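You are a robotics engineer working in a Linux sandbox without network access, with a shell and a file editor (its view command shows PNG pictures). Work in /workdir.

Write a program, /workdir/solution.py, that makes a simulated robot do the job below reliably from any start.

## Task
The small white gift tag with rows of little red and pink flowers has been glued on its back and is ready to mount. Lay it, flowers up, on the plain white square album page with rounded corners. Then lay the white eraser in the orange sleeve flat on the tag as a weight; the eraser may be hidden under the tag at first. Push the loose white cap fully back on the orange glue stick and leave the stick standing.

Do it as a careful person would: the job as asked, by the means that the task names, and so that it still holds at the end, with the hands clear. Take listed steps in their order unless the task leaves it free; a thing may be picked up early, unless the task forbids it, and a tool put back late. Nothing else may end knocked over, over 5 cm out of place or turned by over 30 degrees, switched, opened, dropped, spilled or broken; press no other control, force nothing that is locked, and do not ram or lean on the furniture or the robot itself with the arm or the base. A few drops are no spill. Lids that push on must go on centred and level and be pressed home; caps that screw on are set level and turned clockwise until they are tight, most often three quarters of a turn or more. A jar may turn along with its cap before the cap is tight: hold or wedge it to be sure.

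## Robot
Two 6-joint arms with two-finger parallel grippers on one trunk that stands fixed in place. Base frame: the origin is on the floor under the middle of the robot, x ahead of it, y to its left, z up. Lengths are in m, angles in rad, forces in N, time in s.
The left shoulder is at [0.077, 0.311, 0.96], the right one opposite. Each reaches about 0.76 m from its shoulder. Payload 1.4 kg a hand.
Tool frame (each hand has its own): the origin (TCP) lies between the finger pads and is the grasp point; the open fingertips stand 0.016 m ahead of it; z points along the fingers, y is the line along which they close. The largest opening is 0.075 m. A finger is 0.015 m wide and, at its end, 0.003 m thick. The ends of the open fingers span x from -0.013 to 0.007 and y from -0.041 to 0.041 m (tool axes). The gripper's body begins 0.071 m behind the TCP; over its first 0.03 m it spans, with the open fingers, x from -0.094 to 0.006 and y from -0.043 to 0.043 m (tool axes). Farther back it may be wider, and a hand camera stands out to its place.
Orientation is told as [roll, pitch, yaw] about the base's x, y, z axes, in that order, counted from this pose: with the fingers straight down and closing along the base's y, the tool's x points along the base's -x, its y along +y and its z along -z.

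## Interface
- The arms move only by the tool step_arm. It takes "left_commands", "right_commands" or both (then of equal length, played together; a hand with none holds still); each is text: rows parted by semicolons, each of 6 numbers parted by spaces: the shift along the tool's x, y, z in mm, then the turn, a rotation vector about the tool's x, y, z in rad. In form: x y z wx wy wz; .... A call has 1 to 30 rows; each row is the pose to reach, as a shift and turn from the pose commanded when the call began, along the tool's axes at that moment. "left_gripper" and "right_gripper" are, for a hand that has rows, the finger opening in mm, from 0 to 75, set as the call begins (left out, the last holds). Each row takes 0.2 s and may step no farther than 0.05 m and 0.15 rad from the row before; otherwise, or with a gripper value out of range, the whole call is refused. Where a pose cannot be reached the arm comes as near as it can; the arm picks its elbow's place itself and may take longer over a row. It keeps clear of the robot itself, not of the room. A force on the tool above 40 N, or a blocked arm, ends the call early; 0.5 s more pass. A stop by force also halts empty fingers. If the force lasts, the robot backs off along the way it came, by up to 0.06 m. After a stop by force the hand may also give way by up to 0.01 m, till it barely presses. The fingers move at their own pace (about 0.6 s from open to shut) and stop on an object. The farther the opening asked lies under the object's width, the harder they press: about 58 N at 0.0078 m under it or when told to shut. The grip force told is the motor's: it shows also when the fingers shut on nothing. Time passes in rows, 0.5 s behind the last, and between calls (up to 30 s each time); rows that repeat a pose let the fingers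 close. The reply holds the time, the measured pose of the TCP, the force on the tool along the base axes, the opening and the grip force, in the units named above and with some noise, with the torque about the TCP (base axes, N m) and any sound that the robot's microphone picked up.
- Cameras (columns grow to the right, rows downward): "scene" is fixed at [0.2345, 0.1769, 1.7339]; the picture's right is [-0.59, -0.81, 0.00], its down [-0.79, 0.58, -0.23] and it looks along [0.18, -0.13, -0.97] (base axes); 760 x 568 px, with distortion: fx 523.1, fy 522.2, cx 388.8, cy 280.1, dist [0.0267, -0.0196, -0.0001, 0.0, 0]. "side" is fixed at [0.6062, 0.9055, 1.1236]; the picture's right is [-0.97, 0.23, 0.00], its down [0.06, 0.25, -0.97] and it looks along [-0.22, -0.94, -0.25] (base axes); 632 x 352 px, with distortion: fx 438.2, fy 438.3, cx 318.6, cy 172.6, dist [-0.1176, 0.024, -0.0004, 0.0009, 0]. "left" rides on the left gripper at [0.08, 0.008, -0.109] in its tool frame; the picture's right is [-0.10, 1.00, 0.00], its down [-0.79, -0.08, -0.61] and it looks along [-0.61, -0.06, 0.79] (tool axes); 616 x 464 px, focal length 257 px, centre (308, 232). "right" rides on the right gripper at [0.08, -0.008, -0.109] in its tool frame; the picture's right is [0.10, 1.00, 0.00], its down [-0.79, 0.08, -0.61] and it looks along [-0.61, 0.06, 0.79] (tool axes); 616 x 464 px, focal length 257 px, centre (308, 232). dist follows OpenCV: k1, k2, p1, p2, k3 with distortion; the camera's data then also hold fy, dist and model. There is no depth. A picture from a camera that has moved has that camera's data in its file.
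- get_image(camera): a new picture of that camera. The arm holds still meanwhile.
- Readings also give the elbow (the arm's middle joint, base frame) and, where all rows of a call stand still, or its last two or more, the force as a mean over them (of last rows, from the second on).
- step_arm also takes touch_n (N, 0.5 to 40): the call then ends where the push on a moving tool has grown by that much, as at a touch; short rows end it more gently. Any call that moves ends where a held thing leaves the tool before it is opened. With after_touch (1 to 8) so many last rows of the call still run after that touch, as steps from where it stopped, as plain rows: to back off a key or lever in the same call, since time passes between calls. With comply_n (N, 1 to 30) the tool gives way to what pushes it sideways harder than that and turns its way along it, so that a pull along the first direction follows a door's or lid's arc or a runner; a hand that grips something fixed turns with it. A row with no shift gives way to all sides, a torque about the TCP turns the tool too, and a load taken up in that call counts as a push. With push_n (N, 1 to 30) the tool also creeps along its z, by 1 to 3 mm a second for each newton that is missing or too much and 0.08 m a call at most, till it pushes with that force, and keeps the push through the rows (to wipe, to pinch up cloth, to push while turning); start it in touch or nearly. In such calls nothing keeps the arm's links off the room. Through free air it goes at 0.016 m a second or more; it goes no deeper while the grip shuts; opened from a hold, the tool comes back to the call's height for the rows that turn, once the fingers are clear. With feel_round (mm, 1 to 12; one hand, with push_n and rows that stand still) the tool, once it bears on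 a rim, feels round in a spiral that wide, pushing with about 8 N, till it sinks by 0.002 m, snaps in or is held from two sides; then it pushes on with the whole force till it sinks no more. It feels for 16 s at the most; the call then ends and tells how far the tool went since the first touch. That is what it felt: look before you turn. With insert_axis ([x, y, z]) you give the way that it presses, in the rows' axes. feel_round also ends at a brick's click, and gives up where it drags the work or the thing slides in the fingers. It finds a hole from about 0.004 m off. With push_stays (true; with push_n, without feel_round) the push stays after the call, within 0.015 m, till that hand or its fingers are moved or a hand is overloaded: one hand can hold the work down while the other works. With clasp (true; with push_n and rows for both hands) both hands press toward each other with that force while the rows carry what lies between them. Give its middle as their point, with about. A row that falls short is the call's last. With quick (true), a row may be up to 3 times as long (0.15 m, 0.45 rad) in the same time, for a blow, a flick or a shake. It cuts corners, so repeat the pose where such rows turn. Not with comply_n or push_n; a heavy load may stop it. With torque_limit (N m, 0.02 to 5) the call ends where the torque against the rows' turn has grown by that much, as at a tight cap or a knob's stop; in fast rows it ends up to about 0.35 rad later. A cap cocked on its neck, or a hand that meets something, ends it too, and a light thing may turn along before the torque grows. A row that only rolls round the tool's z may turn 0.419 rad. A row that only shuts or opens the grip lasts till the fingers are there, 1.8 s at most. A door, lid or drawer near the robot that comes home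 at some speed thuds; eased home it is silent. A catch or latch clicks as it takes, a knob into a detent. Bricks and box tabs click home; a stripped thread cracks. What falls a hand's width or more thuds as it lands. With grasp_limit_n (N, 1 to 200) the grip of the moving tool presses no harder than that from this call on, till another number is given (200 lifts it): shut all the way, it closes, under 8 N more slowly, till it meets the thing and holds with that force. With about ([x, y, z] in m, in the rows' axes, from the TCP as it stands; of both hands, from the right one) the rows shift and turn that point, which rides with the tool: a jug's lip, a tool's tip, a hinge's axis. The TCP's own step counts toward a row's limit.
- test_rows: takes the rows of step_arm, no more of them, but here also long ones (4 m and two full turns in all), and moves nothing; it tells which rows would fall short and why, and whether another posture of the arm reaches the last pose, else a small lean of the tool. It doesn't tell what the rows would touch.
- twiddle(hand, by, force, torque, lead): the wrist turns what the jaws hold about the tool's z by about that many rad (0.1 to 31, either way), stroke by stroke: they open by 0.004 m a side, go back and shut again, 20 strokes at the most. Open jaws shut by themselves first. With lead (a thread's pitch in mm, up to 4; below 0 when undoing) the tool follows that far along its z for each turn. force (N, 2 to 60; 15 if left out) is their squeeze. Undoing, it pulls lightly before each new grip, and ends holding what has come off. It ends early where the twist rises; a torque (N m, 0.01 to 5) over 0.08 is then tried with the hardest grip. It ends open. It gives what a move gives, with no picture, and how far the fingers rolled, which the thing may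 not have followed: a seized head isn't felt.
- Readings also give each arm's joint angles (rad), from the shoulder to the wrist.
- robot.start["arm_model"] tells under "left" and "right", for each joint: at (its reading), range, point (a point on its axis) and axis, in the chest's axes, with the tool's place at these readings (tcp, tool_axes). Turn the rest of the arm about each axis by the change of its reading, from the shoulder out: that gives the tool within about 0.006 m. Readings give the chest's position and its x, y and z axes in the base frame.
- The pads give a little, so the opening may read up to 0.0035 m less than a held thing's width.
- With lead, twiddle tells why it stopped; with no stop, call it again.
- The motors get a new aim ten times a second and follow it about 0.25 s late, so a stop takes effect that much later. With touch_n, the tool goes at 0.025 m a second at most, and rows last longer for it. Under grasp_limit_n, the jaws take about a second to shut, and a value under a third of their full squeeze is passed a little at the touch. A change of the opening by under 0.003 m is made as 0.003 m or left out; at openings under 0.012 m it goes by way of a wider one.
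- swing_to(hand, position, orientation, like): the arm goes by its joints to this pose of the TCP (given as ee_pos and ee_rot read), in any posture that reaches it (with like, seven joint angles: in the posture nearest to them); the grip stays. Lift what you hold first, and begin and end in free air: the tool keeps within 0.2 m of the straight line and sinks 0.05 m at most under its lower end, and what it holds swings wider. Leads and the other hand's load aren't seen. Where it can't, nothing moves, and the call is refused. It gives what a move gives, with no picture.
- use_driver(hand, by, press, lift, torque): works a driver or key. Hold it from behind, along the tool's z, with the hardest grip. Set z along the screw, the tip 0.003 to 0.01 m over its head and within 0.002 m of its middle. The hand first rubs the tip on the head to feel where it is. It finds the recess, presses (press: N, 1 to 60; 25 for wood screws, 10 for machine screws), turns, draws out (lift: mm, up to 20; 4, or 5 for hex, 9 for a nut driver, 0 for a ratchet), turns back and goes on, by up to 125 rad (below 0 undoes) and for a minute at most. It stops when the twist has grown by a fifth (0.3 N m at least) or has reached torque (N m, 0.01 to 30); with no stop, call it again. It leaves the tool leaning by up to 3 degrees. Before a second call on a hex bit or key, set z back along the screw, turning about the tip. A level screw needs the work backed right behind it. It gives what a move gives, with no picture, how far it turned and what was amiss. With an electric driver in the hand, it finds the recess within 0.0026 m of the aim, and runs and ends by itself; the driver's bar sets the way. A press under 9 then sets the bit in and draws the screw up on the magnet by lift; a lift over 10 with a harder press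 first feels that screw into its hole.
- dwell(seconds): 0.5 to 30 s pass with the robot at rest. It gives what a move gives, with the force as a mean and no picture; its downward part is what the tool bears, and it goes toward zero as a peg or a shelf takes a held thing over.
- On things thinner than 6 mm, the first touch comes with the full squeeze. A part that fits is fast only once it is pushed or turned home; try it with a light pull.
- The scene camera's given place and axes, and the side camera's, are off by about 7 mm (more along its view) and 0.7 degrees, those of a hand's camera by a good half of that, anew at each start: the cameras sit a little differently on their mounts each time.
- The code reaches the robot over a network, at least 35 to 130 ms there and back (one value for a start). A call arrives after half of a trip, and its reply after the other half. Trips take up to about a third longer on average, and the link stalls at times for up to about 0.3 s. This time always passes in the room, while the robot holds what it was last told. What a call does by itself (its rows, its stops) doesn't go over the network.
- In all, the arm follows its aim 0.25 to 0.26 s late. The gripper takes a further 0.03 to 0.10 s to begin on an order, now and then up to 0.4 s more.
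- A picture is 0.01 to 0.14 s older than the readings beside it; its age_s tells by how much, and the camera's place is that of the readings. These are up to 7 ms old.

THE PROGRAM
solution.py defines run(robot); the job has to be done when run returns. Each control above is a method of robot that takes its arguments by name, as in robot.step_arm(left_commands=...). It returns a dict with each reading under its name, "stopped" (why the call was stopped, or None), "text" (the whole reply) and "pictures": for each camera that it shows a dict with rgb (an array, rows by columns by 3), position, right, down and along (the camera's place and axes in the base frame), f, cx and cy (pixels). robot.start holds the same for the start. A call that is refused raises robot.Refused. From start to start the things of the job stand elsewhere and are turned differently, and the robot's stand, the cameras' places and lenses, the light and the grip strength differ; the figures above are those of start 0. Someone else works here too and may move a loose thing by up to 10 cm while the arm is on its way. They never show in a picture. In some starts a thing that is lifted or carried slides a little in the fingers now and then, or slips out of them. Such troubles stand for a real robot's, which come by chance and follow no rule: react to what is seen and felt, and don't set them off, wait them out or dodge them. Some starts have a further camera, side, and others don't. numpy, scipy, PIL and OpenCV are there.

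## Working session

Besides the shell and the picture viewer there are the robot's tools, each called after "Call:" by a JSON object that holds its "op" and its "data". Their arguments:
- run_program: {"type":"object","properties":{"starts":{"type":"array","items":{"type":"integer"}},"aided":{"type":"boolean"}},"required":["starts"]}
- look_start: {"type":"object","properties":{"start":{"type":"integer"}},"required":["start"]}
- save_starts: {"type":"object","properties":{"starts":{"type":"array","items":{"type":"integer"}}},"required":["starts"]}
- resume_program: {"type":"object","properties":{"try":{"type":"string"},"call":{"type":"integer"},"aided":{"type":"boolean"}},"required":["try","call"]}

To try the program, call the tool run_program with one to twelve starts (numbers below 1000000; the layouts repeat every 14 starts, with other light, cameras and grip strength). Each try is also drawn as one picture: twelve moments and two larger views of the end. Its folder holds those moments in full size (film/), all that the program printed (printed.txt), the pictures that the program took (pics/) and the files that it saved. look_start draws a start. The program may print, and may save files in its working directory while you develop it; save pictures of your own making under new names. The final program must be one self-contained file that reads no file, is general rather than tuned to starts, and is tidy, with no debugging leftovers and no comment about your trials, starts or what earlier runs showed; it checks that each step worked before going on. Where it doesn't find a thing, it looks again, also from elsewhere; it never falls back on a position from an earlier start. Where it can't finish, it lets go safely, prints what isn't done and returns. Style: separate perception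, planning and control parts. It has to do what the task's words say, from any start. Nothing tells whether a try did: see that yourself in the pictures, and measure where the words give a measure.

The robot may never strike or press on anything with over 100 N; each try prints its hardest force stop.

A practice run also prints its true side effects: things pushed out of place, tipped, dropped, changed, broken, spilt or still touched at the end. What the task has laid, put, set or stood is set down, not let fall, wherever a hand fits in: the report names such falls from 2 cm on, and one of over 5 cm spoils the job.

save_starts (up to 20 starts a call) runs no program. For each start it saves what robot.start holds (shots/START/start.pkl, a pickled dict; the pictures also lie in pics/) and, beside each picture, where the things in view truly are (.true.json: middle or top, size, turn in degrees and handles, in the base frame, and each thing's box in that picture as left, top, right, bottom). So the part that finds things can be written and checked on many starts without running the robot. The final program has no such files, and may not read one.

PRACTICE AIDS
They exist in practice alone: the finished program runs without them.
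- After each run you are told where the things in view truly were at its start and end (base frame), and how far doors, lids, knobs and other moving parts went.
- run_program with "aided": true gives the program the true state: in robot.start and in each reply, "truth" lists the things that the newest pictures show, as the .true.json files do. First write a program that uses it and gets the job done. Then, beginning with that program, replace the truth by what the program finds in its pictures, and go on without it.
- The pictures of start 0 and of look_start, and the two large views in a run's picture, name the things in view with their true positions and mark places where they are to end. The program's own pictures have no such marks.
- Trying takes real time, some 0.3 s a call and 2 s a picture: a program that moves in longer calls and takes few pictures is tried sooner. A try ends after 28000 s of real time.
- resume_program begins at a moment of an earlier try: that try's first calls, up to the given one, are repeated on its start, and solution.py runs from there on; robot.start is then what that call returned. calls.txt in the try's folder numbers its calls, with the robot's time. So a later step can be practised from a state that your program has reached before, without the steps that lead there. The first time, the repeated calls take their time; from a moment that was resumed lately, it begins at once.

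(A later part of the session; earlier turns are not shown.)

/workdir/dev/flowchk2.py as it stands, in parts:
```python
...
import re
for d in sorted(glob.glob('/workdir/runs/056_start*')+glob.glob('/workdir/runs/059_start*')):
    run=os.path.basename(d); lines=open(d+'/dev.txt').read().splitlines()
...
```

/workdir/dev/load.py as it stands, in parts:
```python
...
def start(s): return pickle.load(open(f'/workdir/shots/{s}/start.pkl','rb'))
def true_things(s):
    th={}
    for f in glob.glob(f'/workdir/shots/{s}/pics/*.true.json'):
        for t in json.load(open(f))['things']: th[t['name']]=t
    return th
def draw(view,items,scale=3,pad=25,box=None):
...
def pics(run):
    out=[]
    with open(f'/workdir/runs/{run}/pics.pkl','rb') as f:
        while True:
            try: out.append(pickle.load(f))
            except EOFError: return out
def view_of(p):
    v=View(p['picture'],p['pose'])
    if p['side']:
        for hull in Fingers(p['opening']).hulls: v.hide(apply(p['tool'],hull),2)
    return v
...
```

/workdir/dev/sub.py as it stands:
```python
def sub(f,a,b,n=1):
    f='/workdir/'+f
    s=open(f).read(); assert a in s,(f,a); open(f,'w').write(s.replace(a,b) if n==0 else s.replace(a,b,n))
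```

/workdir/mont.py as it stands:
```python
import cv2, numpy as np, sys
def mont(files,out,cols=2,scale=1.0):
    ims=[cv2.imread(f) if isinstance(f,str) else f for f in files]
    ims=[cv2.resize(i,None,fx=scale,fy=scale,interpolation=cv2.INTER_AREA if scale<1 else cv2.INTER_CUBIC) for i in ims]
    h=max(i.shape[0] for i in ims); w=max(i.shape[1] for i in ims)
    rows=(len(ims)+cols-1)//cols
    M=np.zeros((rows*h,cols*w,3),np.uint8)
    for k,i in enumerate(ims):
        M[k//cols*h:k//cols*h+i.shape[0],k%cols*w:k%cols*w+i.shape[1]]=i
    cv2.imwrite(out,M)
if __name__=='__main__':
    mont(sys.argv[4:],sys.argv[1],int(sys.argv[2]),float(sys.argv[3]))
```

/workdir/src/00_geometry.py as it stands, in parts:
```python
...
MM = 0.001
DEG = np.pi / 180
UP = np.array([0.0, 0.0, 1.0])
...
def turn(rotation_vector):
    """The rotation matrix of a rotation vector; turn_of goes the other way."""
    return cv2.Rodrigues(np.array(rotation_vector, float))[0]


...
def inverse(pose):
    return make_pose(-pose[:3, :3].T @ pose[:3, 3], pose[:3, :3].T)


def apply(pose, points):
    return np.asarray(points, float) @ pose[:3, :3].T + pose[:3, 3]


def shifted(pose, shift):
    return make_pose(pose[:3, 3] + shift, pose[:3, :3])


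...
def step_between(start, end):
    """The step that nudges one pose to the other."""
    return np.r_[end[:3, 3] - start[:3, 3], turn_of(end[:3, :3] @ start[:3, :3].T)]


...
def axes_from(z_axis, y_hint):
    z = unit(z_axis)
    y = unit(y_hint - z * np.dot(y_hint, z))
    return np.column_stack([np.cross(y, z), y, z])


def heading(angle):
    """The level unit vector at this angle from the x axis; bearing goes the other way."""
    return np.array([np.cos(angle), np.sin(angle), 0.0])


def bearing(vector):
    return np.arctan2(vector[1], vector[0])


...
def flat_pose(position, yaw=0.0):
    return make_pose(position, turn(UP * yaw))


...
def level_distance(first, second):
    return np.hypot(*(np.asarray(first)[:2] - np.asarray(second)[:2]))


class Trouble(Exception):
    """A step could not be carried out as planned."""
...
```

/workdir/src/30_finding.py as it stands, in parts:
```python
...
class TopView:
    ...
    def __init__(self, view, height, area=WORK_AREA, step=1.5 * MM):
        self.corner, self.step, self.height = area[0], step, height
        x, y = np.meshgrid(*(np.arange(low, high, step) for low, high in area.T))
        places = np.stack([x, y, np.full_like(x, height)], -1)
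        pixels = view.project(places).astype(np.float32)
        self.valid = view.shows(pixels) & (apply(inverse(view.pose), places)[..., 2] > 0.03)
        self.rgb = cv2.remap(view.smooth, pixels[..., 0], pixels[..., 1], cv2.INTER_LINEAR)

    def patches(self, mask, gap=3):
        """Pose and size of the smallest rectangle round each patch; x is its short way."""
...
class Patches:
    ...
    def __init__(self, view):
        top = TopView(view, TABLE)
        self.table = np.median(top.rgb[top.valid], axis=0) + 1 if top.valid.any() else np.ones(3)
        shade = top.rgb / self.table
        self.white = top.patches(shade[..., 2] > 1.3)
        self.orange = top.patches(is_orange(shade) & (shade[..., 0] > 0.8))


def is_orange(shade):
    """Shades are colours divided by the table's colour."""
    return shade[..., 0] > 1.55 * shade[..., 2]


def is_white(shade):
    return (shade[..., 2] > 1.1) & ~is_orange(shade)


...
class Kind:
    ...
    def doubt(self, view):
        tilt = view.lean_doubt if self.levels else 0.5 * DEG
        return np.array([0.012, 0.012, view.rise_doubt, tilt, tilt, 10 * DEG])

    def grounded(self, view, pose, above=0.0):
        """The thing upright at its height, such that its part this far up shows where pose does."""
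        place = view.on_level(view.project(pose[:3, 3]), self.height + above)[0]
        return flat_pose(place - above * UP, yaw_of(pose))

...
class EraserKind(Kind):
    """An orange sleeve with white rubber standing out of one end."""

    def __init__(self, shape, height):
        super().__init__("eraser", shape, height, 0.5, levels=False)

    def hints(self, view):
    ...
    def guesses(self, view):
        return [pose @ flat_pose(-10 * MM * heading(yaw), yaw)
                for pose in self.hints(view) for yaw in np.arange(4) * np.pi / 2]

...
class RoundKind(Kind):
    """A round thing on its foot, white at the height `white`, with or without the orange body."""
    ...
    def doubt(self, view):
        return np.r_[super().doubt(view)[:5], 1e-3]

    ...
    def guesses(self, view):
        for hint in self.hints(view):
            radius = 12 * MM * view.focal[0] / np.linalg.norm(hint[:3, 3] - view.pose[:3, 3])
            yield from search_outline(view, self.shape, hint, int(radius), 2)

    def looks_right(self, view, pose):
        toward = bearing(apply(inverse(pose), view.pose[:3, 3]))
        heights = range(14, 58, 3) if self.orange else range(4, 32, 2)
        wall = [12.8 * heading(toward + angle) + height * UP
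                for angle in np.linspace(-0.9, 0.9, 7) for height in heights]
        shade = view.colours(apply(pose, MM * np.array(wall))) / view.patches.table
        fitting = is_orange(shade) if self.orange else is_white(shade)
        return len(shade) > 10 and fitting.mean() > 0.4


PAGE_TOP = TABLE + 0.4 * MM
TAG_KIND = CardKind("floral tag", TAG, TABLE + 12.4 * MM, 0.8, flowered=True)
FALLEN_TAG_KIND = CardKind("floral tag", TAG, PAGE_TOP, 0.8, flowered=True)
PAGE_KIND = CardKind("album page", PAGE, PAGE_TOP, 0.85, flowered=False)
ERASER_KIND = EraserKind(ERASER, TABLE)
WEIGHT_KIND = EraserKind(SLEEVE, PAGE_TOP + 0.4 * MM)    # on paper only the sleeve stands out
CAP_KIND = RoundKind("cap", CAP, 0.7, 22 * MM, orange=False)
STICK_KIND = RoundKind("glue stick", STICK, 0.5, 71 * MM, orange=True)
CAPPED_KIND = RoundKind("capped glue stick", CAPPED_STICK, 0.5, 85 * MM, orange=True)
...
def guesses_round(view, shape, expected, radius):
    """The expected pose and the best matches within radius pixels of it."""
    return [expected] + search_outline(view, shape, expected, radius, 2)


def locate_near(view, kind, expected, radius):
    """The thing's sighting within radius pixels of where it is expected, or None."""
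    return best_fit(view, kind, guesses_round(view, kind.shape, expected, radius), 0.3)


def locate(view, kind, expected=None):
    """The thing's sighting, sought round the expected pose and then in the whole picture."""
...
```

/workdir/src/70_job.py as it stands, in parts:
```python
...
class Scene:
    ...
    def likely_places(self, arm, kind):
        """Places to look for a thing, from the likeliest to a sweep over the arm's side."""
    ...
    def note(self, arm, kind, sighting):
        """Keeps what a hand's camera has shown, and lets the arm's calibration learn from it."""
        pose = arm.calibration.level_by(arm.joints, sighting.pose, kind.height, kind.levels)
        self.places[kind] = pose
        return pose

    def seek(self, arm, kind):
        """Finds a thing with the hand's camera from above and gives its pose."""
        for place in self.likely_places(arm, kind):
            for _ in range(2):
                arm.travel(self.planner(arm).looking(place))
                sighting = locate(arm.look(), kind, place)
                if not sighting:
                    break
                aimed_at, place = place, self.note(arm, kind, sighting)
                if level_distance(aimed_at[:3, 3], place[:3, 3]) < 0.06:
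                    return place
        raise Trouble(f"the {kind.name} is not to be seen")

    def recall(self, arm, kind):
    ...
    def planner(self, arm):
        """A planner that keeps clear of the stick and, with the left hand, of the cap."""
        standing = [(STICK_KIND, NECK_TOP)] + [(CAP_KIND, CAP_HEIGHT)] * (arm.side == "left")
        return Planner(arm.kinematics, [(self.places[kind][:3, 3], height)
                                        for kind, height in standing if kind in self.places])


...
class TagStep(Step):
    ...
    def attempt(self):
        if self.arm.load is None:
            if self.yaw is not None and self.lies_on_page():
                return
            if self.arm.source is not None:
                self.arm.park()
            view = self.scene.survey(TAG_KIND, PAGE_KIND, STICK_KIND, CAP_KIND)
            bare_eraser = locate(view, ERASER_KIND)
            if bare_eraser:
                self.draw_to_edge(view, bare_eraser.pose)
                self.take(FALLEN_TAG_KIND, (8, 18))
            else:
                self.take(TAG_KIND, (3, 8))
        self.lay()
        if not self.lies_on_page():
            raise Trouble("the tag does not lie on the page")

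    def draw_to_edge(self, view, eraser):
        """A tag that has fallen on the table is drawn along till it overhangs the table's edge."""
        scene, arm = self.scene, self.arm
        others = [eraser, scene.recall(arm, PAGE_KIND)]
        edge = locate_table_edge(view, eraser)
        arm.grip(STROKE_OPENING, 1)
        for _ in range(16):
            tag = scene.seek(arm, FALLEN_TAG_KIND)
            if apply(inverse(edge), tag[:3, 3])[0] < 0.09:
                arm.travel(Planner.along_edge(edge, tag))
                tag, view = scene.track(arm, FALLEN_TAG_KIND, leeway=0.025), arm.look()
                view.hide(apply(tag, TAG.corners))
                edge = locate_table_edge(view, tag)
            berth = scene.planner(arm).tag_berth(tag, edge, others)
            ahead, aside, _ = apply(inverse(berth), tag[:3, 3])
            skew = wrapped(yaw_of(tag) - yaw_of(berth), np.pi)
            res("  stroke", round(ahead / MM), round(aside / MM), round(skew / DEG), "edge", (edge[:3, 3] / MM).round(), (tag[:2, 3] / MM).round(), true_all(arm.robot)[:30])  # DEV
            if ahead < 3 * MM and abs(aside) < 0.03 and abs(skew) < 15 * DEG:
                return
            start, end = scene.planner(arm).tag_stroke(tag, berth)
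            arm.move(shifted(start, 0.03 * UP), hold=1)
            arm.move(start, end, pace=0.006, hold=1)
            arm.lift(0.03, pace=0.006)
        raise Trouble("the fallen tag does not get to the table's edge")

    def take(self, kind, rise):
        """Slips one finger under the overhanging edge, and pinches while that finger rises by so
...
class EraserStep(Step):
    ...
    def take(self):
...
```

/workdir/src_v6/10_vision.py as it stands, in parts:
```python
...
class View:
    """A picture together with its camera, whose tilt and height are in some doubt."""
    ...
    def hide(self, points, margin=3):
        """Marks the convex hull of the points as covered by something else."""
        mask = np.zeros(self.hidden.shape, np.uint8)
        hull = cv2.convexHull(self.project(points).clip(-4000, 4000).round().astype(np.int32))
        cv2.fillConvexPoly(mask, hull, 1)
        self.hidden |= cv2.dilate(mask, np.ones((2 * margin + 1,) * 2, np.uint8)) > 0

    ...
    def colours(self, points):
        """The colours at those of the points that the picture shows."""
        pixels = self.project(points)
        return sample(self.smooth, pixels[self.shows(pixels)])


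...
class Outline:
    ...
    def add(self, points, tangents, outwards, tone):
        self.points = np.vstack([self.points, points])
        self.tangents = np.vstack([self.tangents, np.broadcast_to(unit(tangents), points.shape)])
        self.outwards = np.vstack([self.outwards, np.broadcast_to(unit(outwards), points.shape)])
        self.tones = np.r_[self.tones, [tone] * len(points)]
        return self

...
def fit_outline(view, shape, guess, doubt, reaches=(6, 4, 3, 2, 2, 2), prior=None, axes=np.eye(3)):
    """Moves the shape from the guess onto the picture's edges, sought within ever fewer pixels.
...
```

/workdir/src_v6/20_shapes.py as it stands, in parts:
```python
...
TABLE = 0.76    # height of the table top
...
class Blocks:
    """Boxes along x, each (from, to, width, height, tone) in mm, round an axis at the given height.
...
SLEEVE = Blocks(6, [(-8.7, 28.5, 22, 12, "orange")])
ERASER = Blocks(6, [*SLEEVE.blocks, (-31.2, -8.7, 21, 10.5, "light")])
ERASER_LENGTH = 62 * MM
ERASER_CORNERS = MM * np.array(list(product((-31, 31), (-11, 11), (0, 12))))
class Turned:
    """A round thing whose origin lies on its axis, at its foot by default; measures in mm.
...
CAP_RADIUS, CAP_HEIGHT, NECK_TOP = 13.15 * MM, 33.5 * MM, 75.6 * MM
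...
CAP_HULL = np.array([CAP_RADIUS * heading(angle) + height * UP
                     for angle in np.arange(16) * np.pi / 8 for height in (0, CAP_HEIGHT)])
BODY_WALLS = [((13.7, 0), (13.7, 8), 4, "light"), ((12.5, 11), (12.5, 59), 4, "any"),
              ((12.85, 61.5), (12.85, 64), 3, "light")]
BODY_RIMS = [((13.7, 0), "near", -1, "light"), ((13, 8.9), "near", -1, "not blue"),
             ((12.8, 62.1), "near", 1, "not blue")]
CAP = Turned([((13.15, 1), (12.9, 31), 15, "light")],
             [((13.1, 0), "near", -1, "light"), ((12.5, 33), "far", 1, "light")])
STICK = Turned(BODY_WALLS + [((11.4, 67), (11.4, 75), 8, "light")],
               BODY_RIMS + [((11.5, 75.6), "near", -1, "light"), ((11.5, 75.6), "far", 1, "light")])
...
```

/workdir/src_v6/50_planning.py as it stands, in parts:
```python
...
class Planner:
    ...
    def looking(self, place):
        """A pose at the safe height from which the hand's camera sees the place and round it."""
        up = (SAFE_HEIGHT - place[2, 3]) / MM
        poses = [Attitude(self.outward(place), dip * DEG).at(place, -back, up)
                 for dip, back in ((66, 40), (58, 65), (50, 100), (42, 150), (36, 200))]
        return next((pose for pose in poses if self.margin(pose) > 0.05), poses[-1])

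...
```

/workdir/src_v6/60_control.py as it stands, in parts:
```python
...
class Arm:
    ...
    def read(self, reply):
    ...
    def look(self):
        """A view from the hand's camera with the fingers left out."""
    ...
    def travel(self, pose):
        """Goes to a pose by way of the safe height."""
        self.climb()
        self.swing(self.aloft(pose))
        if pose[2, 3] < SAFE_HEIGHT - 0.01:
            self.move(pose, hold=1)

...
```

```bash
cd /workdir/dev && cat > wfit.py <<'EOF'
from load import *
import re
ims=[]
for run in sys.argv[1:]:
    d='/workdir/runs/'+run; lines=open(d+'/dev.txt').read().splitlines()
    for l in lines:
        m=re.match(r'\s+PIC (\d+) left',l)
        if m: last=int(m.group(1))
        if l.startswith('RES eraser ['): k=last
    p=pics(run)[k]; v=view_of(p); v.lean_doubt,v.rise_doubt=p['doubts']; tool=p['tool']
    guess=flat_pose(tool[:3,3]*[1,1,0]+[0,0,TABLE], bearing(tool[:3,1]))
    ws=[locate_near(v,WEIGHT_KIND,guess@flat_pose([0,0,0],a),60) for a in (0,np.pi)]
    w=max([w for w in ws if w],key=lambda w:w.quality)
    print(run,'%.2f %.2f'%(w.quality,w.support),w.position,p['doubts'])
    ims.append(draw(v,[(SLEEVE,w.pose)],6,14))
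mont(ims,'/workdir/v/a.png',2,1)
EOF
python3 wfit.py 062_start69 061_start56 062_start73 061_start54
```

```text
062_start69 0.56 0.98 [0.57 0.06 0.76] (np.float64(0.017242082344769805), np.float64(0.003017369141833117))
061_start56 0.57 0.74 [ 0.5  -0.01  0.76] (np.float64(0.017373879288381504), np.float64(0.002983055693120012))
062_start73 0.57 0.91 [0.53 0.08 0.76] (np.float64(0.017412879538048112), np.float64(0.002988075429294688))
061_start54 0.76 1.00 [ 0.67 -0.    0.76] (np.float64(0.017421294554333343), np.float64(0.0033960971422725326))
```

View /workdir/v/a.png

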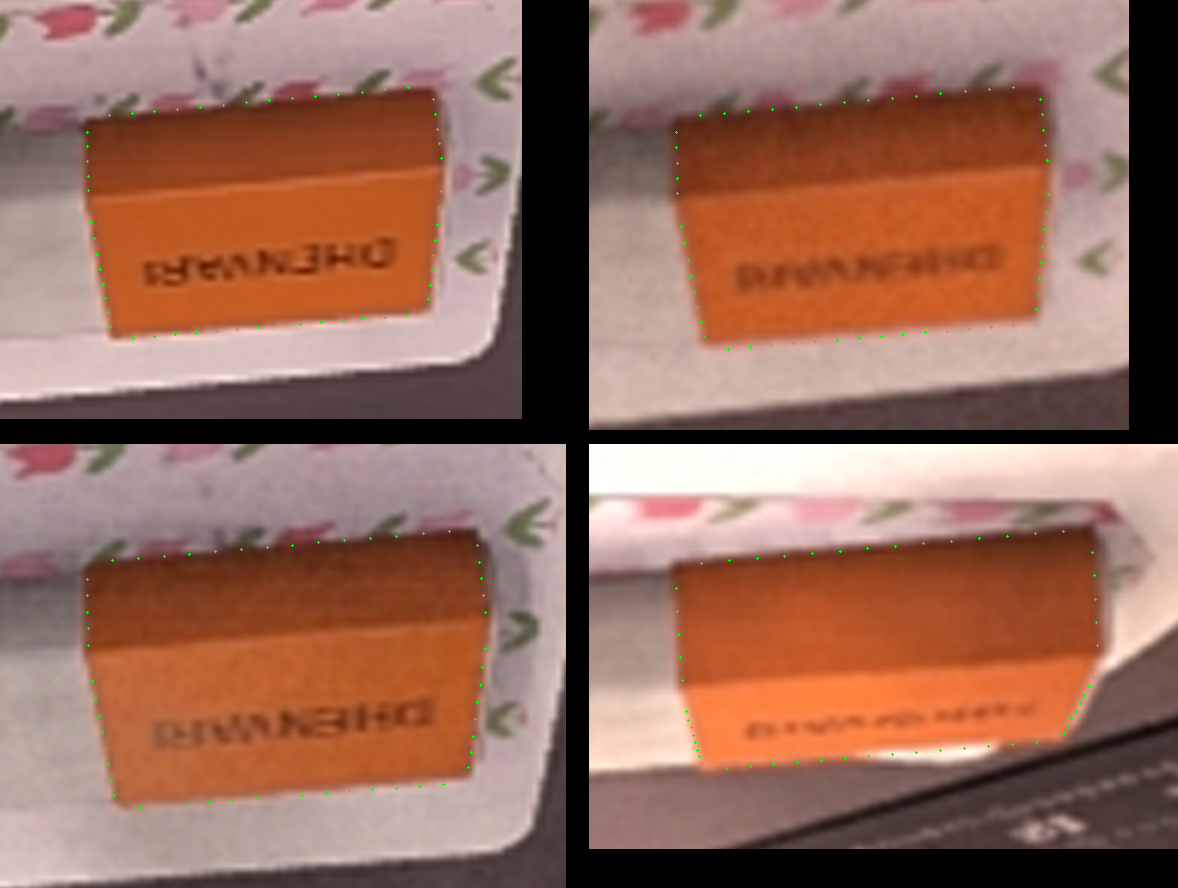

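```bash
cd /workdir/dev && cat > wfit2.py <<'EOF'
from load import *
import re
cases=[]
for d in sorted(glob.glob('/workdir/runs/06[12]_start*')):
    run=os.path.basename(d); lines=open(d+'/dev.txt').read().splitlines(); k=None; tr=[]
    for l in lines:
        m=re.match(r'\s+PIC (\d+) left',l)
        if m: last=int(m.group(1))
        if l.startswith('RES eraser ['): k=last
        if l.startswith('  track eraser'): tr.append(last)
    if k is None: continue
    P=pics(run)
    for kk,kind in [(k,WEIGHT_KIND)]+[(t,ERASER_KIND) for t in tr[-2:]]:
        p=P[kk]; v=view_of(p); v.lean_doubt,v.rise_doubt=p['doubts']; tool=p['tool']
        guess=flat_pose(tool[:3,3]*[1,1,0]+[0,0,TABLE], bearing(tool[:3,1]))
        ws=[w for w in [locate_near(v,kind,guess@flat_pose([0,0,0],a),60) for a in (0,np.pi)] if w]
        if ws: cases.append((v,kind,max(ws,key=lambda w:w.quality).pose))
def score(a,b,w,h):
    S=Blocks(6,[(a,b,w,h,'orange')]); E=Blocks(6,[*S.blocks,(-31.2,-8.7,21,10.5,'light')])
    q={0:[],1:[]}
    for v,kind,pose in cases:
        W=kind is WEIGHT_KIND
        q[W].append(fit_outline(v,S if W else E,pose,kind.doubt(v),(3,2,2),prior=kind.grounded(v,pose)).quality)
    return 'weight %.2f min %.2f  eraser %.2f min %.2f'%(np.mean(q[1]),min(q[1]),np.mean(q[0]),min(q[0]))
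print(len(cases))
for prm in [(-8.7,28.5,22,12),(-8.7,28.5,21.5,12),(-8.7,28.5,21,12),(-8.7,28.5,22,11.4),(-8.7,28.5,21.5,11.4),(-8.7,28.5,21,11.4),(-8.7,28.5,22,10.8),(-8.7,28.9,21.5,11.4),(-8.7,29.3,22,12),(-8.7,28.9,22,11.4)]:
    print(prm,score(*prm))
EOF
python3 wfit2.py
```

```text
68
(-8.7, 28.5, 22, 12) weight 0.62 min 0.56  eraser 0.83 min 0.70
(-8.7, 28.5, 21.5, 12) weight 0.70 min 0.59  eraser 0.83 min 0.70
(-8.7, 28.5, 21, 12) weight 0.79 min 0.72  eraser 0.79 min 0.69
(-8.7, 28.5, 22, 11.4) weight 0.78 min 0.66  eraser 0.83 min 0.68
(-8.7, 28.5, 21.5, 11.4) weight 0.86 min 0.79  eraser 0.77 min 0.68
(-8.7, 28.5, 21, 11.4) weight 0.88 min 0.82  eraser 0.69 min 0.62
(-8.7, 28.5, 22, 10.8) weight 0.90 min 0.85  eraser 0.73 min 0.62
(-8.7, 28.9, 21.5, 11.4) weight 0.89 min 0.85  eraser 0.77 min 0.69
(-8.7, 29.3, 22, 12) weight 0.77 min 0.67  eraser 0.87 min 0.73
(-8.7, 28.9, 22, 11.4) weight 0.85 min 0.76  eraser 0.85 min 0.69
```

```bash
cd /workdir && cat > dev/stq.py <<'EOF'
import glob,re,ast,collections
import numpy as np
th={'glue stick':.5,'cap':.7,'album page':.85,'floral tag':.8}
miss=collections.defaultdict(list); n=0; Q=collections.defaultdict(list)
for f in sorted(glob.glob('/workdir/runs/0[4-6]*/dev.txt')):
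    k=None; seen=False
    for l in open(f):
        m=re.match(r'\s+PIC (\d+) (\w+)',l)
        if m: k,cam=int(m.group(1)),m.group(2)
        m=re.match(r'\s+fits ([a-z ]+) (\[.*\])',l)
        if m and k==0 and cam=='scene' and m.group(1) in th:
            fits=ast.literal_eval(m.group(2)); name=m.group(1); seen=True
            ok=[x[0] for x in fits if x[2] and x[1]>.6 and x[0]>th[name]]
            if not ok: miss[name].append((f.split('/')[3],int(f.split('/')[3].split('start')[1])%14,fits[:2]))
            else: Q[name].append(max(ok))
    n+=seen
print(n)
for k,v in Q.items(): print(k,len(v),np.percentile(v,[0,5,50]))
for k,v in miss.items():
    print(k,len(v))
    for x in v: print('   ',x)
EOF
python3 dev/stq.py
```

```text
86
floral tag 86 [0.91   0.9225 0.95  ]
album page 82 [0.96 0.97 0.99]
glue stick 59 [0.59  0.635 0.73 ]
cap 70 [0.79 0.81 0.88]
glue stick 11
    ('055_start3', 3, [(0.69, 1.0, 0), (0.69, 1.0, 0)])
    ('056_start47', 5, [(0.53, 1.0, 0), (0.53, 1.0, 0)])
    ('056_start48', 6, [(0.55, 1.0, 0), (0.55, 1.0, 0)])
    ('057_start3', 3, [(0.69, 1.0, 0), (0.69, 1.0, 0)])
    ('057_start8', 8, [(0.61, 1.0, 0), (0.61, 1.0, 0)])
    ('058_start3', 3, [(0.69, 1.0, 0), (0.69, 1.0, 0)])
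    ('058_start8', 8, [(0.61, 1.0, 0), (0.61, 1.0, 0)])
    ('061_start54', 12, [(0.57, 1.0, 0), (0.57, 1.0, 0)])
    ('061_start55', 13, [(0.57, 1.0, 0), (0.56, 1.0, 0)])
    ('062_start65', 9, [(0.56, 1.0, 0), (0.56, 1.0, 0)])
    ('062_start70', 0, [(0.75, 1.0, 0), (0.75, 1.0, 0)])
album page 1
    ('061_start57', 1, [(0.68, 1.0, 1), (0.62, 1.0, 1)])
```

```bash
cd /workdir/dev && cat > stq2.py <<'EOF'
from load import *
ims=[]
for run in ['055_start3','056_start47','056_start48','057_start8','061_start54','061_start55','062_start65','062_start70','062_start66','061_start57']:
    p=pics(run)[0]; v=View(p['picture']); t=p['truth']; c=np.array(t['glue stick']['centre']) if 'glue stick' in t else None
    k=STICK_KIND
    fits=[fit_outline(v,k.shape,g,k.doubt(v),prior=k.grounded(v,g)) for g in k.guesses(v)]
    def share(pose,hs):
        toward = bearing(apply(inverse(pose), v.pose[:3, 3]))
        wall = [12.8 * heading(toward + a) + h * UP for a in np.linspace(-0.9, 0.9, 7) for h in hs]
        s=v.colours(apply(pose, MM*np.array(wall)))/v.patches.table
        return s[:,0]/s[:,2] if len(s) else np.zeros(1)
    fits=sorted([f for f in fits if f.quality>.42],key=lambda f:-f.quality)
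    out=[]
    for f in fits:
        r=share(f.pose,range(14,58,3)); out.append((round(f.quality,2),int(level_distance(f.position,c)/MM),round(float(np.mean(r>1.55)),2),round(float(np.percentile(r,70)),2)))
    print(run,[tuple(float(x) for x in o) for o in dict.fromkeys(out)][:5])
    best=min(fits,key=lambda f:level_distance(f.position,c)); ims.append(draw(v,[(STICK,best.pose)],6,10))
mont(ims,'/workdir/v/a.png',5,1)
EOF
python3 stq2.py
```

```text
055_start3 [(0.69, 12.0, 0.09, 1.42)]
056_start47 [(0.53, 11.0, 0.0, 1.32), (0.46, 147.0, 0.0, 0.95), (0.46, 146.0, 0.0, 0.96)]
056_start48 [(0.55, 4.0, 0.18, 1.45), (0.55, 4.0, 0.17, 1.45), (0.5, 169.0, 0.0, 0.99)]
057_start8 [(0.61, 4.0, 0.0, 1.32), (0.46, 59.0, 0.0, 0.93)]
061_start54 [(0.57, 2.0, 0.28, 1.53), (0.57, 2.0, 0.29, 1.53)]
061_start55 [(0.57, 9.0, 0.14, 1.45), (0.56, 8.0, 0.14, 1.45), (0.45, 171.0, 0.0, 0.98)]
062_start65 [(0.56, 14.0, 0.0, 1.36), (0.56, 15.0, 0.0, 1.36), (0.47, 79.0, 0.0, 0.97)]
062_start70 [(0.75, 12.0, 0.36, 1.58)]
062_start66 [(0.75, 18.0, 0.85, 3.11), (0.75, 19.0, 0.85, 3.11), (0.47, 107.0, 0.0, 0.99), (0.46, 106.0, 0.0, 0.99)]
061_start57 [(0.65, 16.0, 0.87, 2.43), (0.65, 15.0, 0.87, 2.43)]
```

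View /workdir/v/a.png

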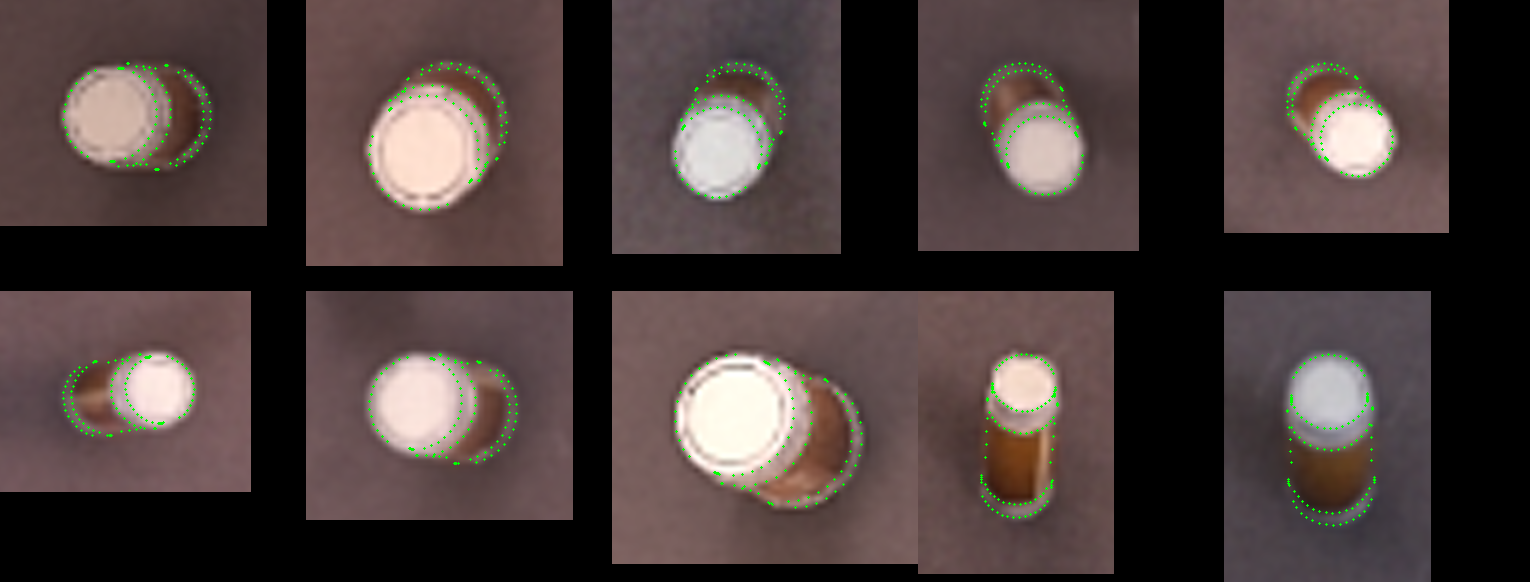

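```bash
cd /workdir/dev && python3 - <<'EOF'
from sub import sub
sub('src/30_finding.py','''def is_orange(shade):
    """Shades are colours divided by the table's colour."""
    return shade[..., 0] > 1.55 * shade[..., 2]
''','''def is_orange(shade, ratio=1.55):
    """Shades are colours divided by the table's colour; the ratio is that of red to blue."""
    return shade[..., 0] > ratio * shade[..., 2]
''')
sub('src/30_finding.py','fitting = is_orange(shade) if self.orange else is_white(shade)','fitting = is_orange(shade, 1.2) if self.orange else is_white(shade)    # dull from above')
sub('src/30_finding.py','''    def __init__(self, shape, height):
        super().__init__("eraser", shape, height, 0.5, levels=False)
''','''    def __init__(self, shape, height, quality):
        super().__init__("eraser", shape, height, quality, levels=False)
''')
sub('src/30_finding.py','''ERASER_KIND = EraserKind(ERASER, TABLE)
WEIGHT_KIND = EraserKind(SLEEVE, PAGE_TOP + 0.4 * MM)    # on paper only the sleeve stands out
''','''ERASER_KIND = EraserKind(ERASER, TABLE, 0.5)
WEIGHT_KIND = EraserKind(SLEEVE_ON_PAPER, PAGE_TOP + 0.4 * MM, 0.55)
''')
sub('src/30_finding.py','STICK_KIND = RoundKind("glue stick", STICK, 0.5,','STICK_KIND = RoundKind("glue stick", STICK, 0.48,')
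sub('src/20_shapes.py','''ERASER_LENGTH = 62''','''# On white paper only the sleeve stands out, and it looks a little slimmer.
SLEEVE_ON_PAPER = Blocks(6, [(-8.7, 28.9, 21.5, 11.4, "orange")])
ERASER_LENGTH = 62''')
sub('src/70_job.py','''    def seek(self, arm, kind):
        """Finds a thing with the hand's camera from above and gives its pose."""
        for place in self.likely_places(arm, kind):
            for _ in range(2):
                arm.travel(self.planner(arm).looking(place))
                sighting = locate(arm.look(), kind, place)
                if not sighting:
                    break
                aimed_at, place = place, self.note(arm, kind, sighting)
                if level_distance(aimed_at[:3, 3], place[:3, 3]) < 0.06:
                    return place
        raise Trouble(f"the {kind.name} is not to be seen")
''','''    def look_for(self, arm, kind, place):
        """The thing's pose as the hand's camera shows it from above that place, or None."""
        for _ in range(2):
            arm.travel(self.planner(arm).looking(place))
            sighting = locate(arm.look(), kind, place)
            if not sighting:
                break
            aimed_at, place = place, self.note(arm, kind, sighting)
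            if level_distance(aimed_at[:3, 3], place[:3, 3]) < 0.06:
                return place
        return None

    def seek(self, arm, kind):
        """Looks in place after place till it has the thing's pose."""
        for place in self.likely_places(arm, kind):
            pose = self.look_for(arm, kind, place)
            if pose is not None:
                return pose
        raise Trouble(f"the {kind.name} is not to be seen")
''')
sub('src/70_job.py','''            bare_eraser = locate(view, ERASER_KIND)
            if bare_eraser:
                self.draw_to_edge(view, bare_eraser.pose)
                self.take(FALLEN_TAG_KIND, (8, 18))
            else:
                self.take(TAG_KIND, (3, 8))
''','''            eraser = self.bare_eraser(view)
            if eraser is None:
                self.take(TAG_KIND, (3, 8))
            else:
                self.draw_to_edge(view, eraser)
                self.take(FALLEN_TAG_KIND, (8, 18))
''')
sub('src/70_job.py','''    def draw_to_edge(self, view, eraser):
        """A tag that has fallen on the table is drawn along till it overhangs the table's edge."""
''','''    def bare_eraser(self, view):
        """The eraser's pose if two cameras agree that the tag does not lie on it, or else None."""
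        sighting = locate(view, ERASER_KIND)
        if not sighting or sighting.quality < 0.62:
            return None
        return self.scene.look_for(self.arm, ERASER_KIND, ERASER_KIND.grounded(view, sighting.pose))

    def draw_to_edge(self, view, eraser):
        """A tag that lies flat on the table is drawn along till it overhangs the table's edge."""
''')
EOF
cat > scenechk.py <<'EOF'
from load import *
# every first scene picture at hand: is each thing found, and is no bare eraser seen?
cases=[]
for d in sorted(glob.glob('/workdir/runs/0[4-6]*/pics.pkl')):
    with open(d,'rb') as f: p=pickle.load(f)
    s=int(d.split('start')[1].split('/')[0])
    if p['side'] is None and p['truth']: cases.append((s,p['picture'],p['truth']))
for d in glob.glob('/workdir/shots/*/start.pkl'):
    s=int(d.split('/')[3]); cases.append((1000+s,start(s)['pictures']['scene'],true_things(s)))
done=set(); n=0
for s,pic,t in cases:
    if s in done: continue
    done.add(s); v=View(pic); out=[]; n+=1
    for k,name in ((TAG_KIND,'floral tag'),(PAGE_KIND,'album page'),(STICK_KIND,'glue stick'),(CAP_KIND,'glue stick cap')):
        f=locate(v,k)
        if name not in t: continue
        if not f: out.append(name+' missed')
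        elif level_distance(k.grounded(v,f.pose)[:3,3],t[name]['centre'])>0.04: out.append(name+' WRONG %.2f'%f.quality)
    f=locate(v,ERASER_KIND)
    if f: out.append('eraser %.2f'%f.quality)
    if out: print(s,out)
print(n)
EOF
time python3 scenechk.py
```

```text
57 ['album page missed']
65 ['eraser 0.51']
1033 ['glue stick cap missed']
1026 ['glue stick missed']
91
real	1m6.619s
user	1m5.707s
sys	0m0.872s
```

```bash
cd /workdir && cat > dev/margins.py <<'EOF'
import glob,re,ast,collections,sys
import numpy as np
np.set_printoptions(precision=2,suppress=True,linewidth=170)
V=collections.defaultdict(list)
th={'glue stick':.48,'cap':.7,'album page':.85,'floral tag':.8,'eraser':.5,'capped glue stick':.5}
for pat in sys.argv[1:]:
  for f in sorted(glob.glob(f'/workdir/runs/{pat}_start*/dev.txt')):
    run=f.split('/')[3]; L=open(f).read().splitlines(); best={}; 
    for l in L:
        m=re.match(r'\s+PIC (\d+) (\w+)',l)
        if m: k,cam=int(m.group(1)),m.group(2)
        m=re.match(r'\s+ridge (\S+)',l)
        if m: V['ridge'].append((float(m.group(1)),run))
        m=re.match(r'\s+flowers \[\s*(\d+)\.\s+(\d+)\.',l)
        if m and int(m.group(2))>30: V['flowers short'].append((int(m.group(1)),run)); V['flowers long'].append((int(m.group(2)),run))
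        m=re.match(r'RES   capped (\S+) open (\S+)',l)
        if m: V['capped-open'].append((round(float(m.group(1))-float(m.group(2)),2),run))
        m=re.match(r'\s+neck (\[.*\])',l)
        if m: V['neck'].append((max(ast.literal_eval(m.group(1))),run))
        m=re.match(r'\s+confirm (\S+)',l)
        if m: V['confirm'].append((float(m.group(1)),run+'/%d'%k))
        m=re.match(r'\s+fits ([a-z ]+) (\[.*\])',l)
        if m and cam!='scene':
            ok=[x[0] for x in ast.literal_eval(m.group(2)) if x[2] and x[1]>.3]
            best[(m.group(1),k)]=max(ok+[best.get((m.group(1),k),0)])
    for (name,k),q in best.items(): V['fit '+name].append((q,run+'/%d'%k))
for k,v in sorted(V.items()):
    v.sort(); print(k,len(v),'median',v[len(v)//2][0],'max',v[-1][0],'low',' '.join('%s:%s'%(a,b.replace('start','')) for a,b in v[:7]))
EOF
python3 dev/margins.py 056 059 060 061 062
```

```text
capped-open 36 median 0.31 max 0.36 low 0.21:062_69 0.22:061_58 0.23:056_41 0.23:061_53 0.23:062_72 0.24:061_62 0.25:056_44
confirm 11 median 0.49 max 0.68 low 0.06:062_68/11 0.1:056_46/16 0.13:056_46/6 0.32:062_69/24 0.47:056_41/24 0.49:061_53/26 0.5:062_72/24
fit album page 255 median 0.97 max 0.99 low 0.63:056_46/6 0.86:059_108/7 0.9:059_108/6 0.91:056_40/14 0.91:059_18/14 0.91:061_60/16 0.92:060_46/6
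fit cap 108 median 0.89 max 0.95 low 0.55:062_64/23 0.66:056_50/21 0.67:062_69/21 0.72:061_62/21 0.73:056_41/21 0.73:062_65/90 0.74:056_47/30
fit capped glue stick 36 median 0.78 max 0.83 low 0.66:056_41/33 0.66:061_55/33 0.67:062_65/100 0.69:062_69/36 0.69:062_72/31 0.71:061_53/33 0.71:061_61/34
fit eraser 175 median 0.83 max 0.9 low 0:056_46/16 0:062_68/11 0:062_68/15 0.56:062_69/16 0.57:061_56/16 0.57:062_73/16 0.58:061_55/16
fit floral tag 203 median 0.93 max 0.97 low 0:062_65/21 0:062_65/24 0:062_65/37 0:062_65/42 0:062_65/52 0:062_65/55 0:062_65/57
fit glue stick 186 median 0.69 max 0.83 low 0:056_47/19 0:056_47/20 0:056_47/21 0:056_47/22 0:056_47/23 0:056_47/24 0:056_47/25
flowers long 90 median 64 max 68 low 62:061_52 63:056_40 63:056_43 63:056_46 63:056_48 63:059_108 63:060_108
flowers short 90 median 45 max 46 low 44:061_52 44:061_52 44:062_64 44:062_66 44:062_70 45:056_41 45:056_41
neck 192 median 0.73 max 0.83 low 0.52:061_59 0.57:061_63 0.59:062_65 0.61:062_64 0.63:062_65 0.64:056_41 0.64:062_64
ridge 46 median 2.15 max 2.29 low 1.06:062_65 1.8:061_54 1.8:062_66 2.0:056_48 2.03:062_68 2.04:062_67 2.05:061_53
```

```bash
cd /workdir && grep -nE -A7 'PIC (2[3-9]) right' runs/062_start69/dev.txt | grep -vE '^\d*-\s+r t' | cut -c1-170 | sed -n 1,42p; cd dev; cat > stv.py <<'EOF'
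from load import *
ims=[]
for a in sys.argv[1:]:
    run,k=a.split('/'); p=pics(run)[int(k)]; im=p['picture']['rgb'][...,::-1][20:300,170:450].copy()
    cv2.putText(im,a[4:],(5,20),0,.6,(0,255,0),2); ims.append(im)
mont(ims,'/workdir/v/a.png',4,1.2)
EOF
python3 stv.py 062_start69/23 062_start69/24 056_start41/24 061_start53/26 062_start72/24 062_start64/23 056_start50/21 056_start46/6
```

```text
162:    PIC 23 right
163-    held 0.38 [0.49, 0.35, 0.28] [ 0.65 -0.05  0.13  0.35  2.84 -0.27]
164-    fits glue stick [(0.58, 1.0, 1), (0.58, 1.0, 1), (0.4, 1.0, 1)]
165-    level miss -0.8 [0.09 0.34] errors [ 0.  -0.5  0.1  7.1  2.   2.1 18.9 20.6  1.1]
166-  track glue stick [-1.36  1.02 -2.3   0.24  0.38 -0.13]
167-    r t 99.8 p [ 579.8 -200.9  874. ] lag [ 0.6 -1.   6.1] lead [ -5. -14.   7.  -9. -10.  -2.] F [ 5.9  0.5 -0.4] w 24.5 g 29.4  
168:    PIC 24 right
169-    held 0.25 [0.34, 0.03, 0.22] [ 0.66 -0.2  -0.23  0.2  -1.09 -0.04]
170-    fits glue stick [(0.49, 0.97, 1), (0.32, 0.88, 1), (0.32, 0.88, 1)]
171-    fits glue stick [(0.27, 1.0, 0), (0.25, 0.73, 0), (0.24, 0.66, 0)]
172-    confirm 0.32 0.8761061946902655 [ 4.08  0.42 -1.48]
173-RES TROUBLE the glue stick is no longer in its place tag[562,66,761]-69/0 page[559,62,760]-159/0 eraser[564,61,767]-69/0 stick[610,-207,803]-128/0 cap[592,-210,869]-9
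174-    r t 102.0 p [ 578.8 -200.   891.4] lag [ 2.7 -0.7 11.7] lead [ -1. -16. -14.  13.   2.   0.] F [ 0.1 -0.3 -3.3] w 24.5 g 29.6  
175-    PIC 25 scene
--
179:    PIC 26 right
180-    fits glue stick [(0.56, 1.0, 1), (0.18, 1.0, 1), (0.14, 1.0, 0)]
181-    level miss 3.0 [-0.94  0.38] errors [ 0.  -0.5 -0.   7.4  2.5  2.  18.6 20.6  4. ]
182-    r t 106.5 p [ 596.6 -200.6  892.5] lag [-1.7  3.  -3.1] lead [  4.  12. -14.  16.  -5.   1.] F [-6.5 -1.7 -1.2] w 24.5 g 29.8  
183:    PIC 27 right
184-    held 0.45 [0.51, 0.34, 0.24] [ 0.37 -0.05 -0.18  0.46  0.96 -0.25]
185-    fits glue stick [(0.52, 0.98, 1), (0.52, 0.98, 1), (0.35, 1.0, 1)]
186-    level miss -3.3 [0.35 0.01] errors [ 0.  -0.3  0.   7.3  2.3  2.1 18.3 20.4  2.6]
187-  track glue stick [ 0.54  2.9   0.02 -0.47  0.39  0.02]
188-    r t 108.6 p [ 577.9 -199.1  874. ] lag [1.2 1.7 6.3] lead [  2. -12.   7. -15.  -2.   2.] F [ 6.2 -0.2  0. ] w 24.5 g 29.8  
189:    PIC 28 right
190-    held 0.25 [0.36, 0.05, 0.11] [ 0.61 -0.13 -0.03  0.08  0.33 -0.05]
191-    fits glue stick [(0.51, 1.0, 1), (0.32, 0.88, 1), (0.29, 0.87, 1)]
192-    level miss 5.5 [ 0.23 -3.6 ] errors [ 0.  -0.5 -0.2  5.3  1.9  1.3 19.3 20.5 -0.7]
193-  track glue stick [11.86  1.48  0.27 -0.13  1.08  0.89]
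194-RES   over neck [  4.92  -1.92 -16.12] (array([-19.,  -2.,  66.]),)
195-    r t 110.3 p [ 592.8 -198.7  861.9] lag [ 0.1 -0.6 -4.4] lead [ 1. 11. -4.  1.  8.  6.] F [-6.  -1.7  0.7] w 24.5 g 30.1  
196-    r t 111.1 p [ 592.1 -197.7  862.1] lag [0.7 0.4 7.2] lead [  1. -16.   6.  -6.   4.   4.] F [ 5.4  0.1 -0.1] w 24.5 g 29.9  
--
198:    PIC 29 right
199-    held 0.49 [0.52, 0.38, 0.25] [ 0.14  0.09 -0.16 -0.21  0.58  0.07]
200-    fits glue stick [(0.58, 0.59, 1), (0.58, 0.59, 1), (0.43, 0.49, 1)]
201-    level miss -0.9 [ 0.16 -1.21] errors [ 0.  -0.5 -0.2  4.7  1.9  1.2 19.5 20.6 -3.5]
202-  track glue stick [ 4.19  0.33 -0.26  0.17 -0.62  0.05]
203-RES   over neck [ 1.17 -0.78  2.02] (array([-14.,  -2.,  49.]),)
204-    r t 113.0 p [ 594.7 -199.4  860.3] lag [ 1.4  0.6 -3.2] lead [  0.  13. -12.   5.  -2.  -4.] F [-8.5 -0.1  0.6] w 24.5 g 29.5  
205-    r t 113.9 p [ 595.3 -196.2  862.5] lag [3.2 0.3 8.8] lead [ -0. -12.  -5.  -3.   1.  -0.] F [ 0.1  0.3 -1.8] w 24.5 g 30.0  grep: warning: stray \ before d
```

View /workdir/v/a.png

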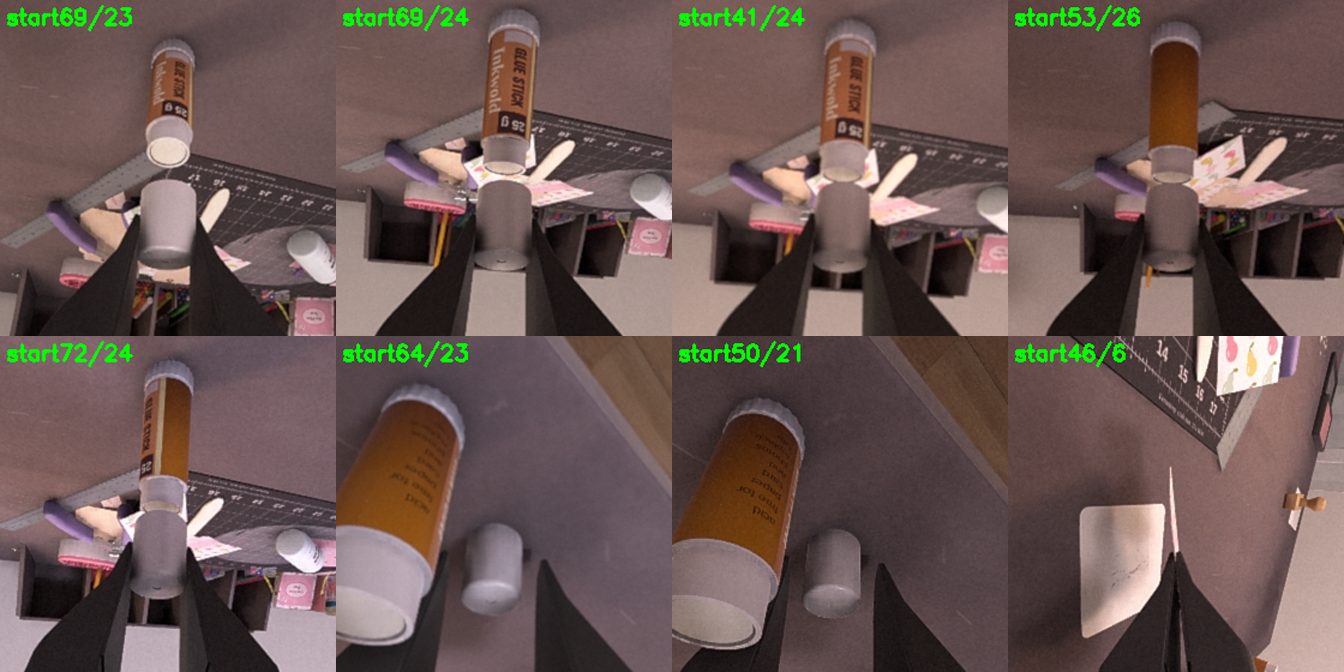

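```bash
cd /workdir/dev && cat > neckany.py <<'EOF'
from load import *
import re
cases=[]
for d in sorted(glob.glob('/workdir/runs/06[12]_start*')+glob.glob('/workdir/runs/056_start*')):
    run=os.path.basename(d); lines=open(d+'/dev.txt').read().splitlines(); ks=[]
    for l in lines:
        m=re.match(r'\s+PIC (\d+) (\w+)',l)
        if m: last,cam=int(m.group(1)),m.group(2)
        if l.startswith('  track glue stick') or 'glue stick is no longer' in l: ks.append(last)
    P=pics(run)
    for k in ks:
        p=P[k]
        if p['load'] is None: continue
        v=view_of(p); v.lean_doubt,v.rise_doubt=p['doubts']; vh=view_of(p)
        cap=p['tool']@p['load']; v.hide(apply(cap,CAP_HULL),2)
        t=p['truth']
        if 'glue stick cap' not in t or 'glue stick' not in t: continue
        # the true neck relative to the true cap, carried over to the believed cap
        off=np.array(t['glue stick']['centre'])[:2]-np.array(t['glue stick cap']['centre'])[:2]
        mid=apply(cap,[0,0,CAP_HEIGHT/2])
        cases.append((run,k,v,vh,p,flat_pose([*(mid[:2]+off),TABLE])))
print(len(cases))
def stick(wall,rim,collar='light'):
    return Turned(BODY_WALLS[:2]+[((12.85, 61.5), (12.85, 64), 3, collar),((11.4, 67), (11.4, 75), 8, wall)],
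               BODY_RIMS + [((11.5, 75.6), "near", -1, "light"), ((11.5, 75.6), "far", 1, rim)])
for name,S in (('now',STICK),('wall any',stick('any','light')),('wall+collar any',stick('any','light','any')),('all any',stick('any','any','any'))):
    Q=[];E=[]
    for run,k,v,vh,p,true in cases:
        g0=shifted(true,np.array([3,-2,0])*MM)
        fits=[fit_outline(v,S,g,STICK_KIND.doubt(v),prior=STICK_KIND.grounded(v,g)) for g in guesses_round(v,S,g0,25)]
        f=max(fits,key=lambda f:f.quality); Q.append(f.quality)
        E.append(((apply(f.pose,NECK_TOP*UP)-apply(true,NECK_TOP*UP))@turn(bearing(p['tool'][:3,2])*UP))/MM)
    E=np.array(E); print(name,'q',np.percentile(Q,[0,5,25,50]),'err mean',E.mean(0),'sd',E.std(0),'max',np.abs(E-E.mean(0)).max(0))
for name,S in (('cap now',CAP),('cap any',Turned([((13.15, 1), (12.9, 31), 15, "any")],[((13.1, 0), "near", -1, "any"), ((12.5, 33), "far", 1, "any")]))):
    Q=[];D=[]
    for run,k,v,vh,p,true in cases:
        tool=p['tool']; e=tool@p['load']; axes = axes_from(e[:3, 3] - vh.pose[:3, 3], tool[:3, 1])
        doubt = np.array([3 * MM, 0.7 * MM, 0.3 * MM, 0.7 * DEG, 2 * DEG, 0.7 * DEG])
        f=max([fit_outline(vh,S,g,doubt,(4,3,2,2),e,axes) for g in guesses_round(vh,S,e,20)],key=lambda f:f.quality)
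        Q.append(f.quality); D.append(step_between(p['load'],inverse(tool)@f.pose)*np.repeat([1e3,57.3],3))
    D=np.array(D); print(name,np.percentile(Q,[0,5,25,50]),D.mean(0),D.std(0),np.abs(D).max(0))
EOF
time python3 neckany.py
```

```text
bash: 12547 Killed                     python3 neckany.py

real	0m25.818s
user	0m7.575s
sys	0m8.132s
```

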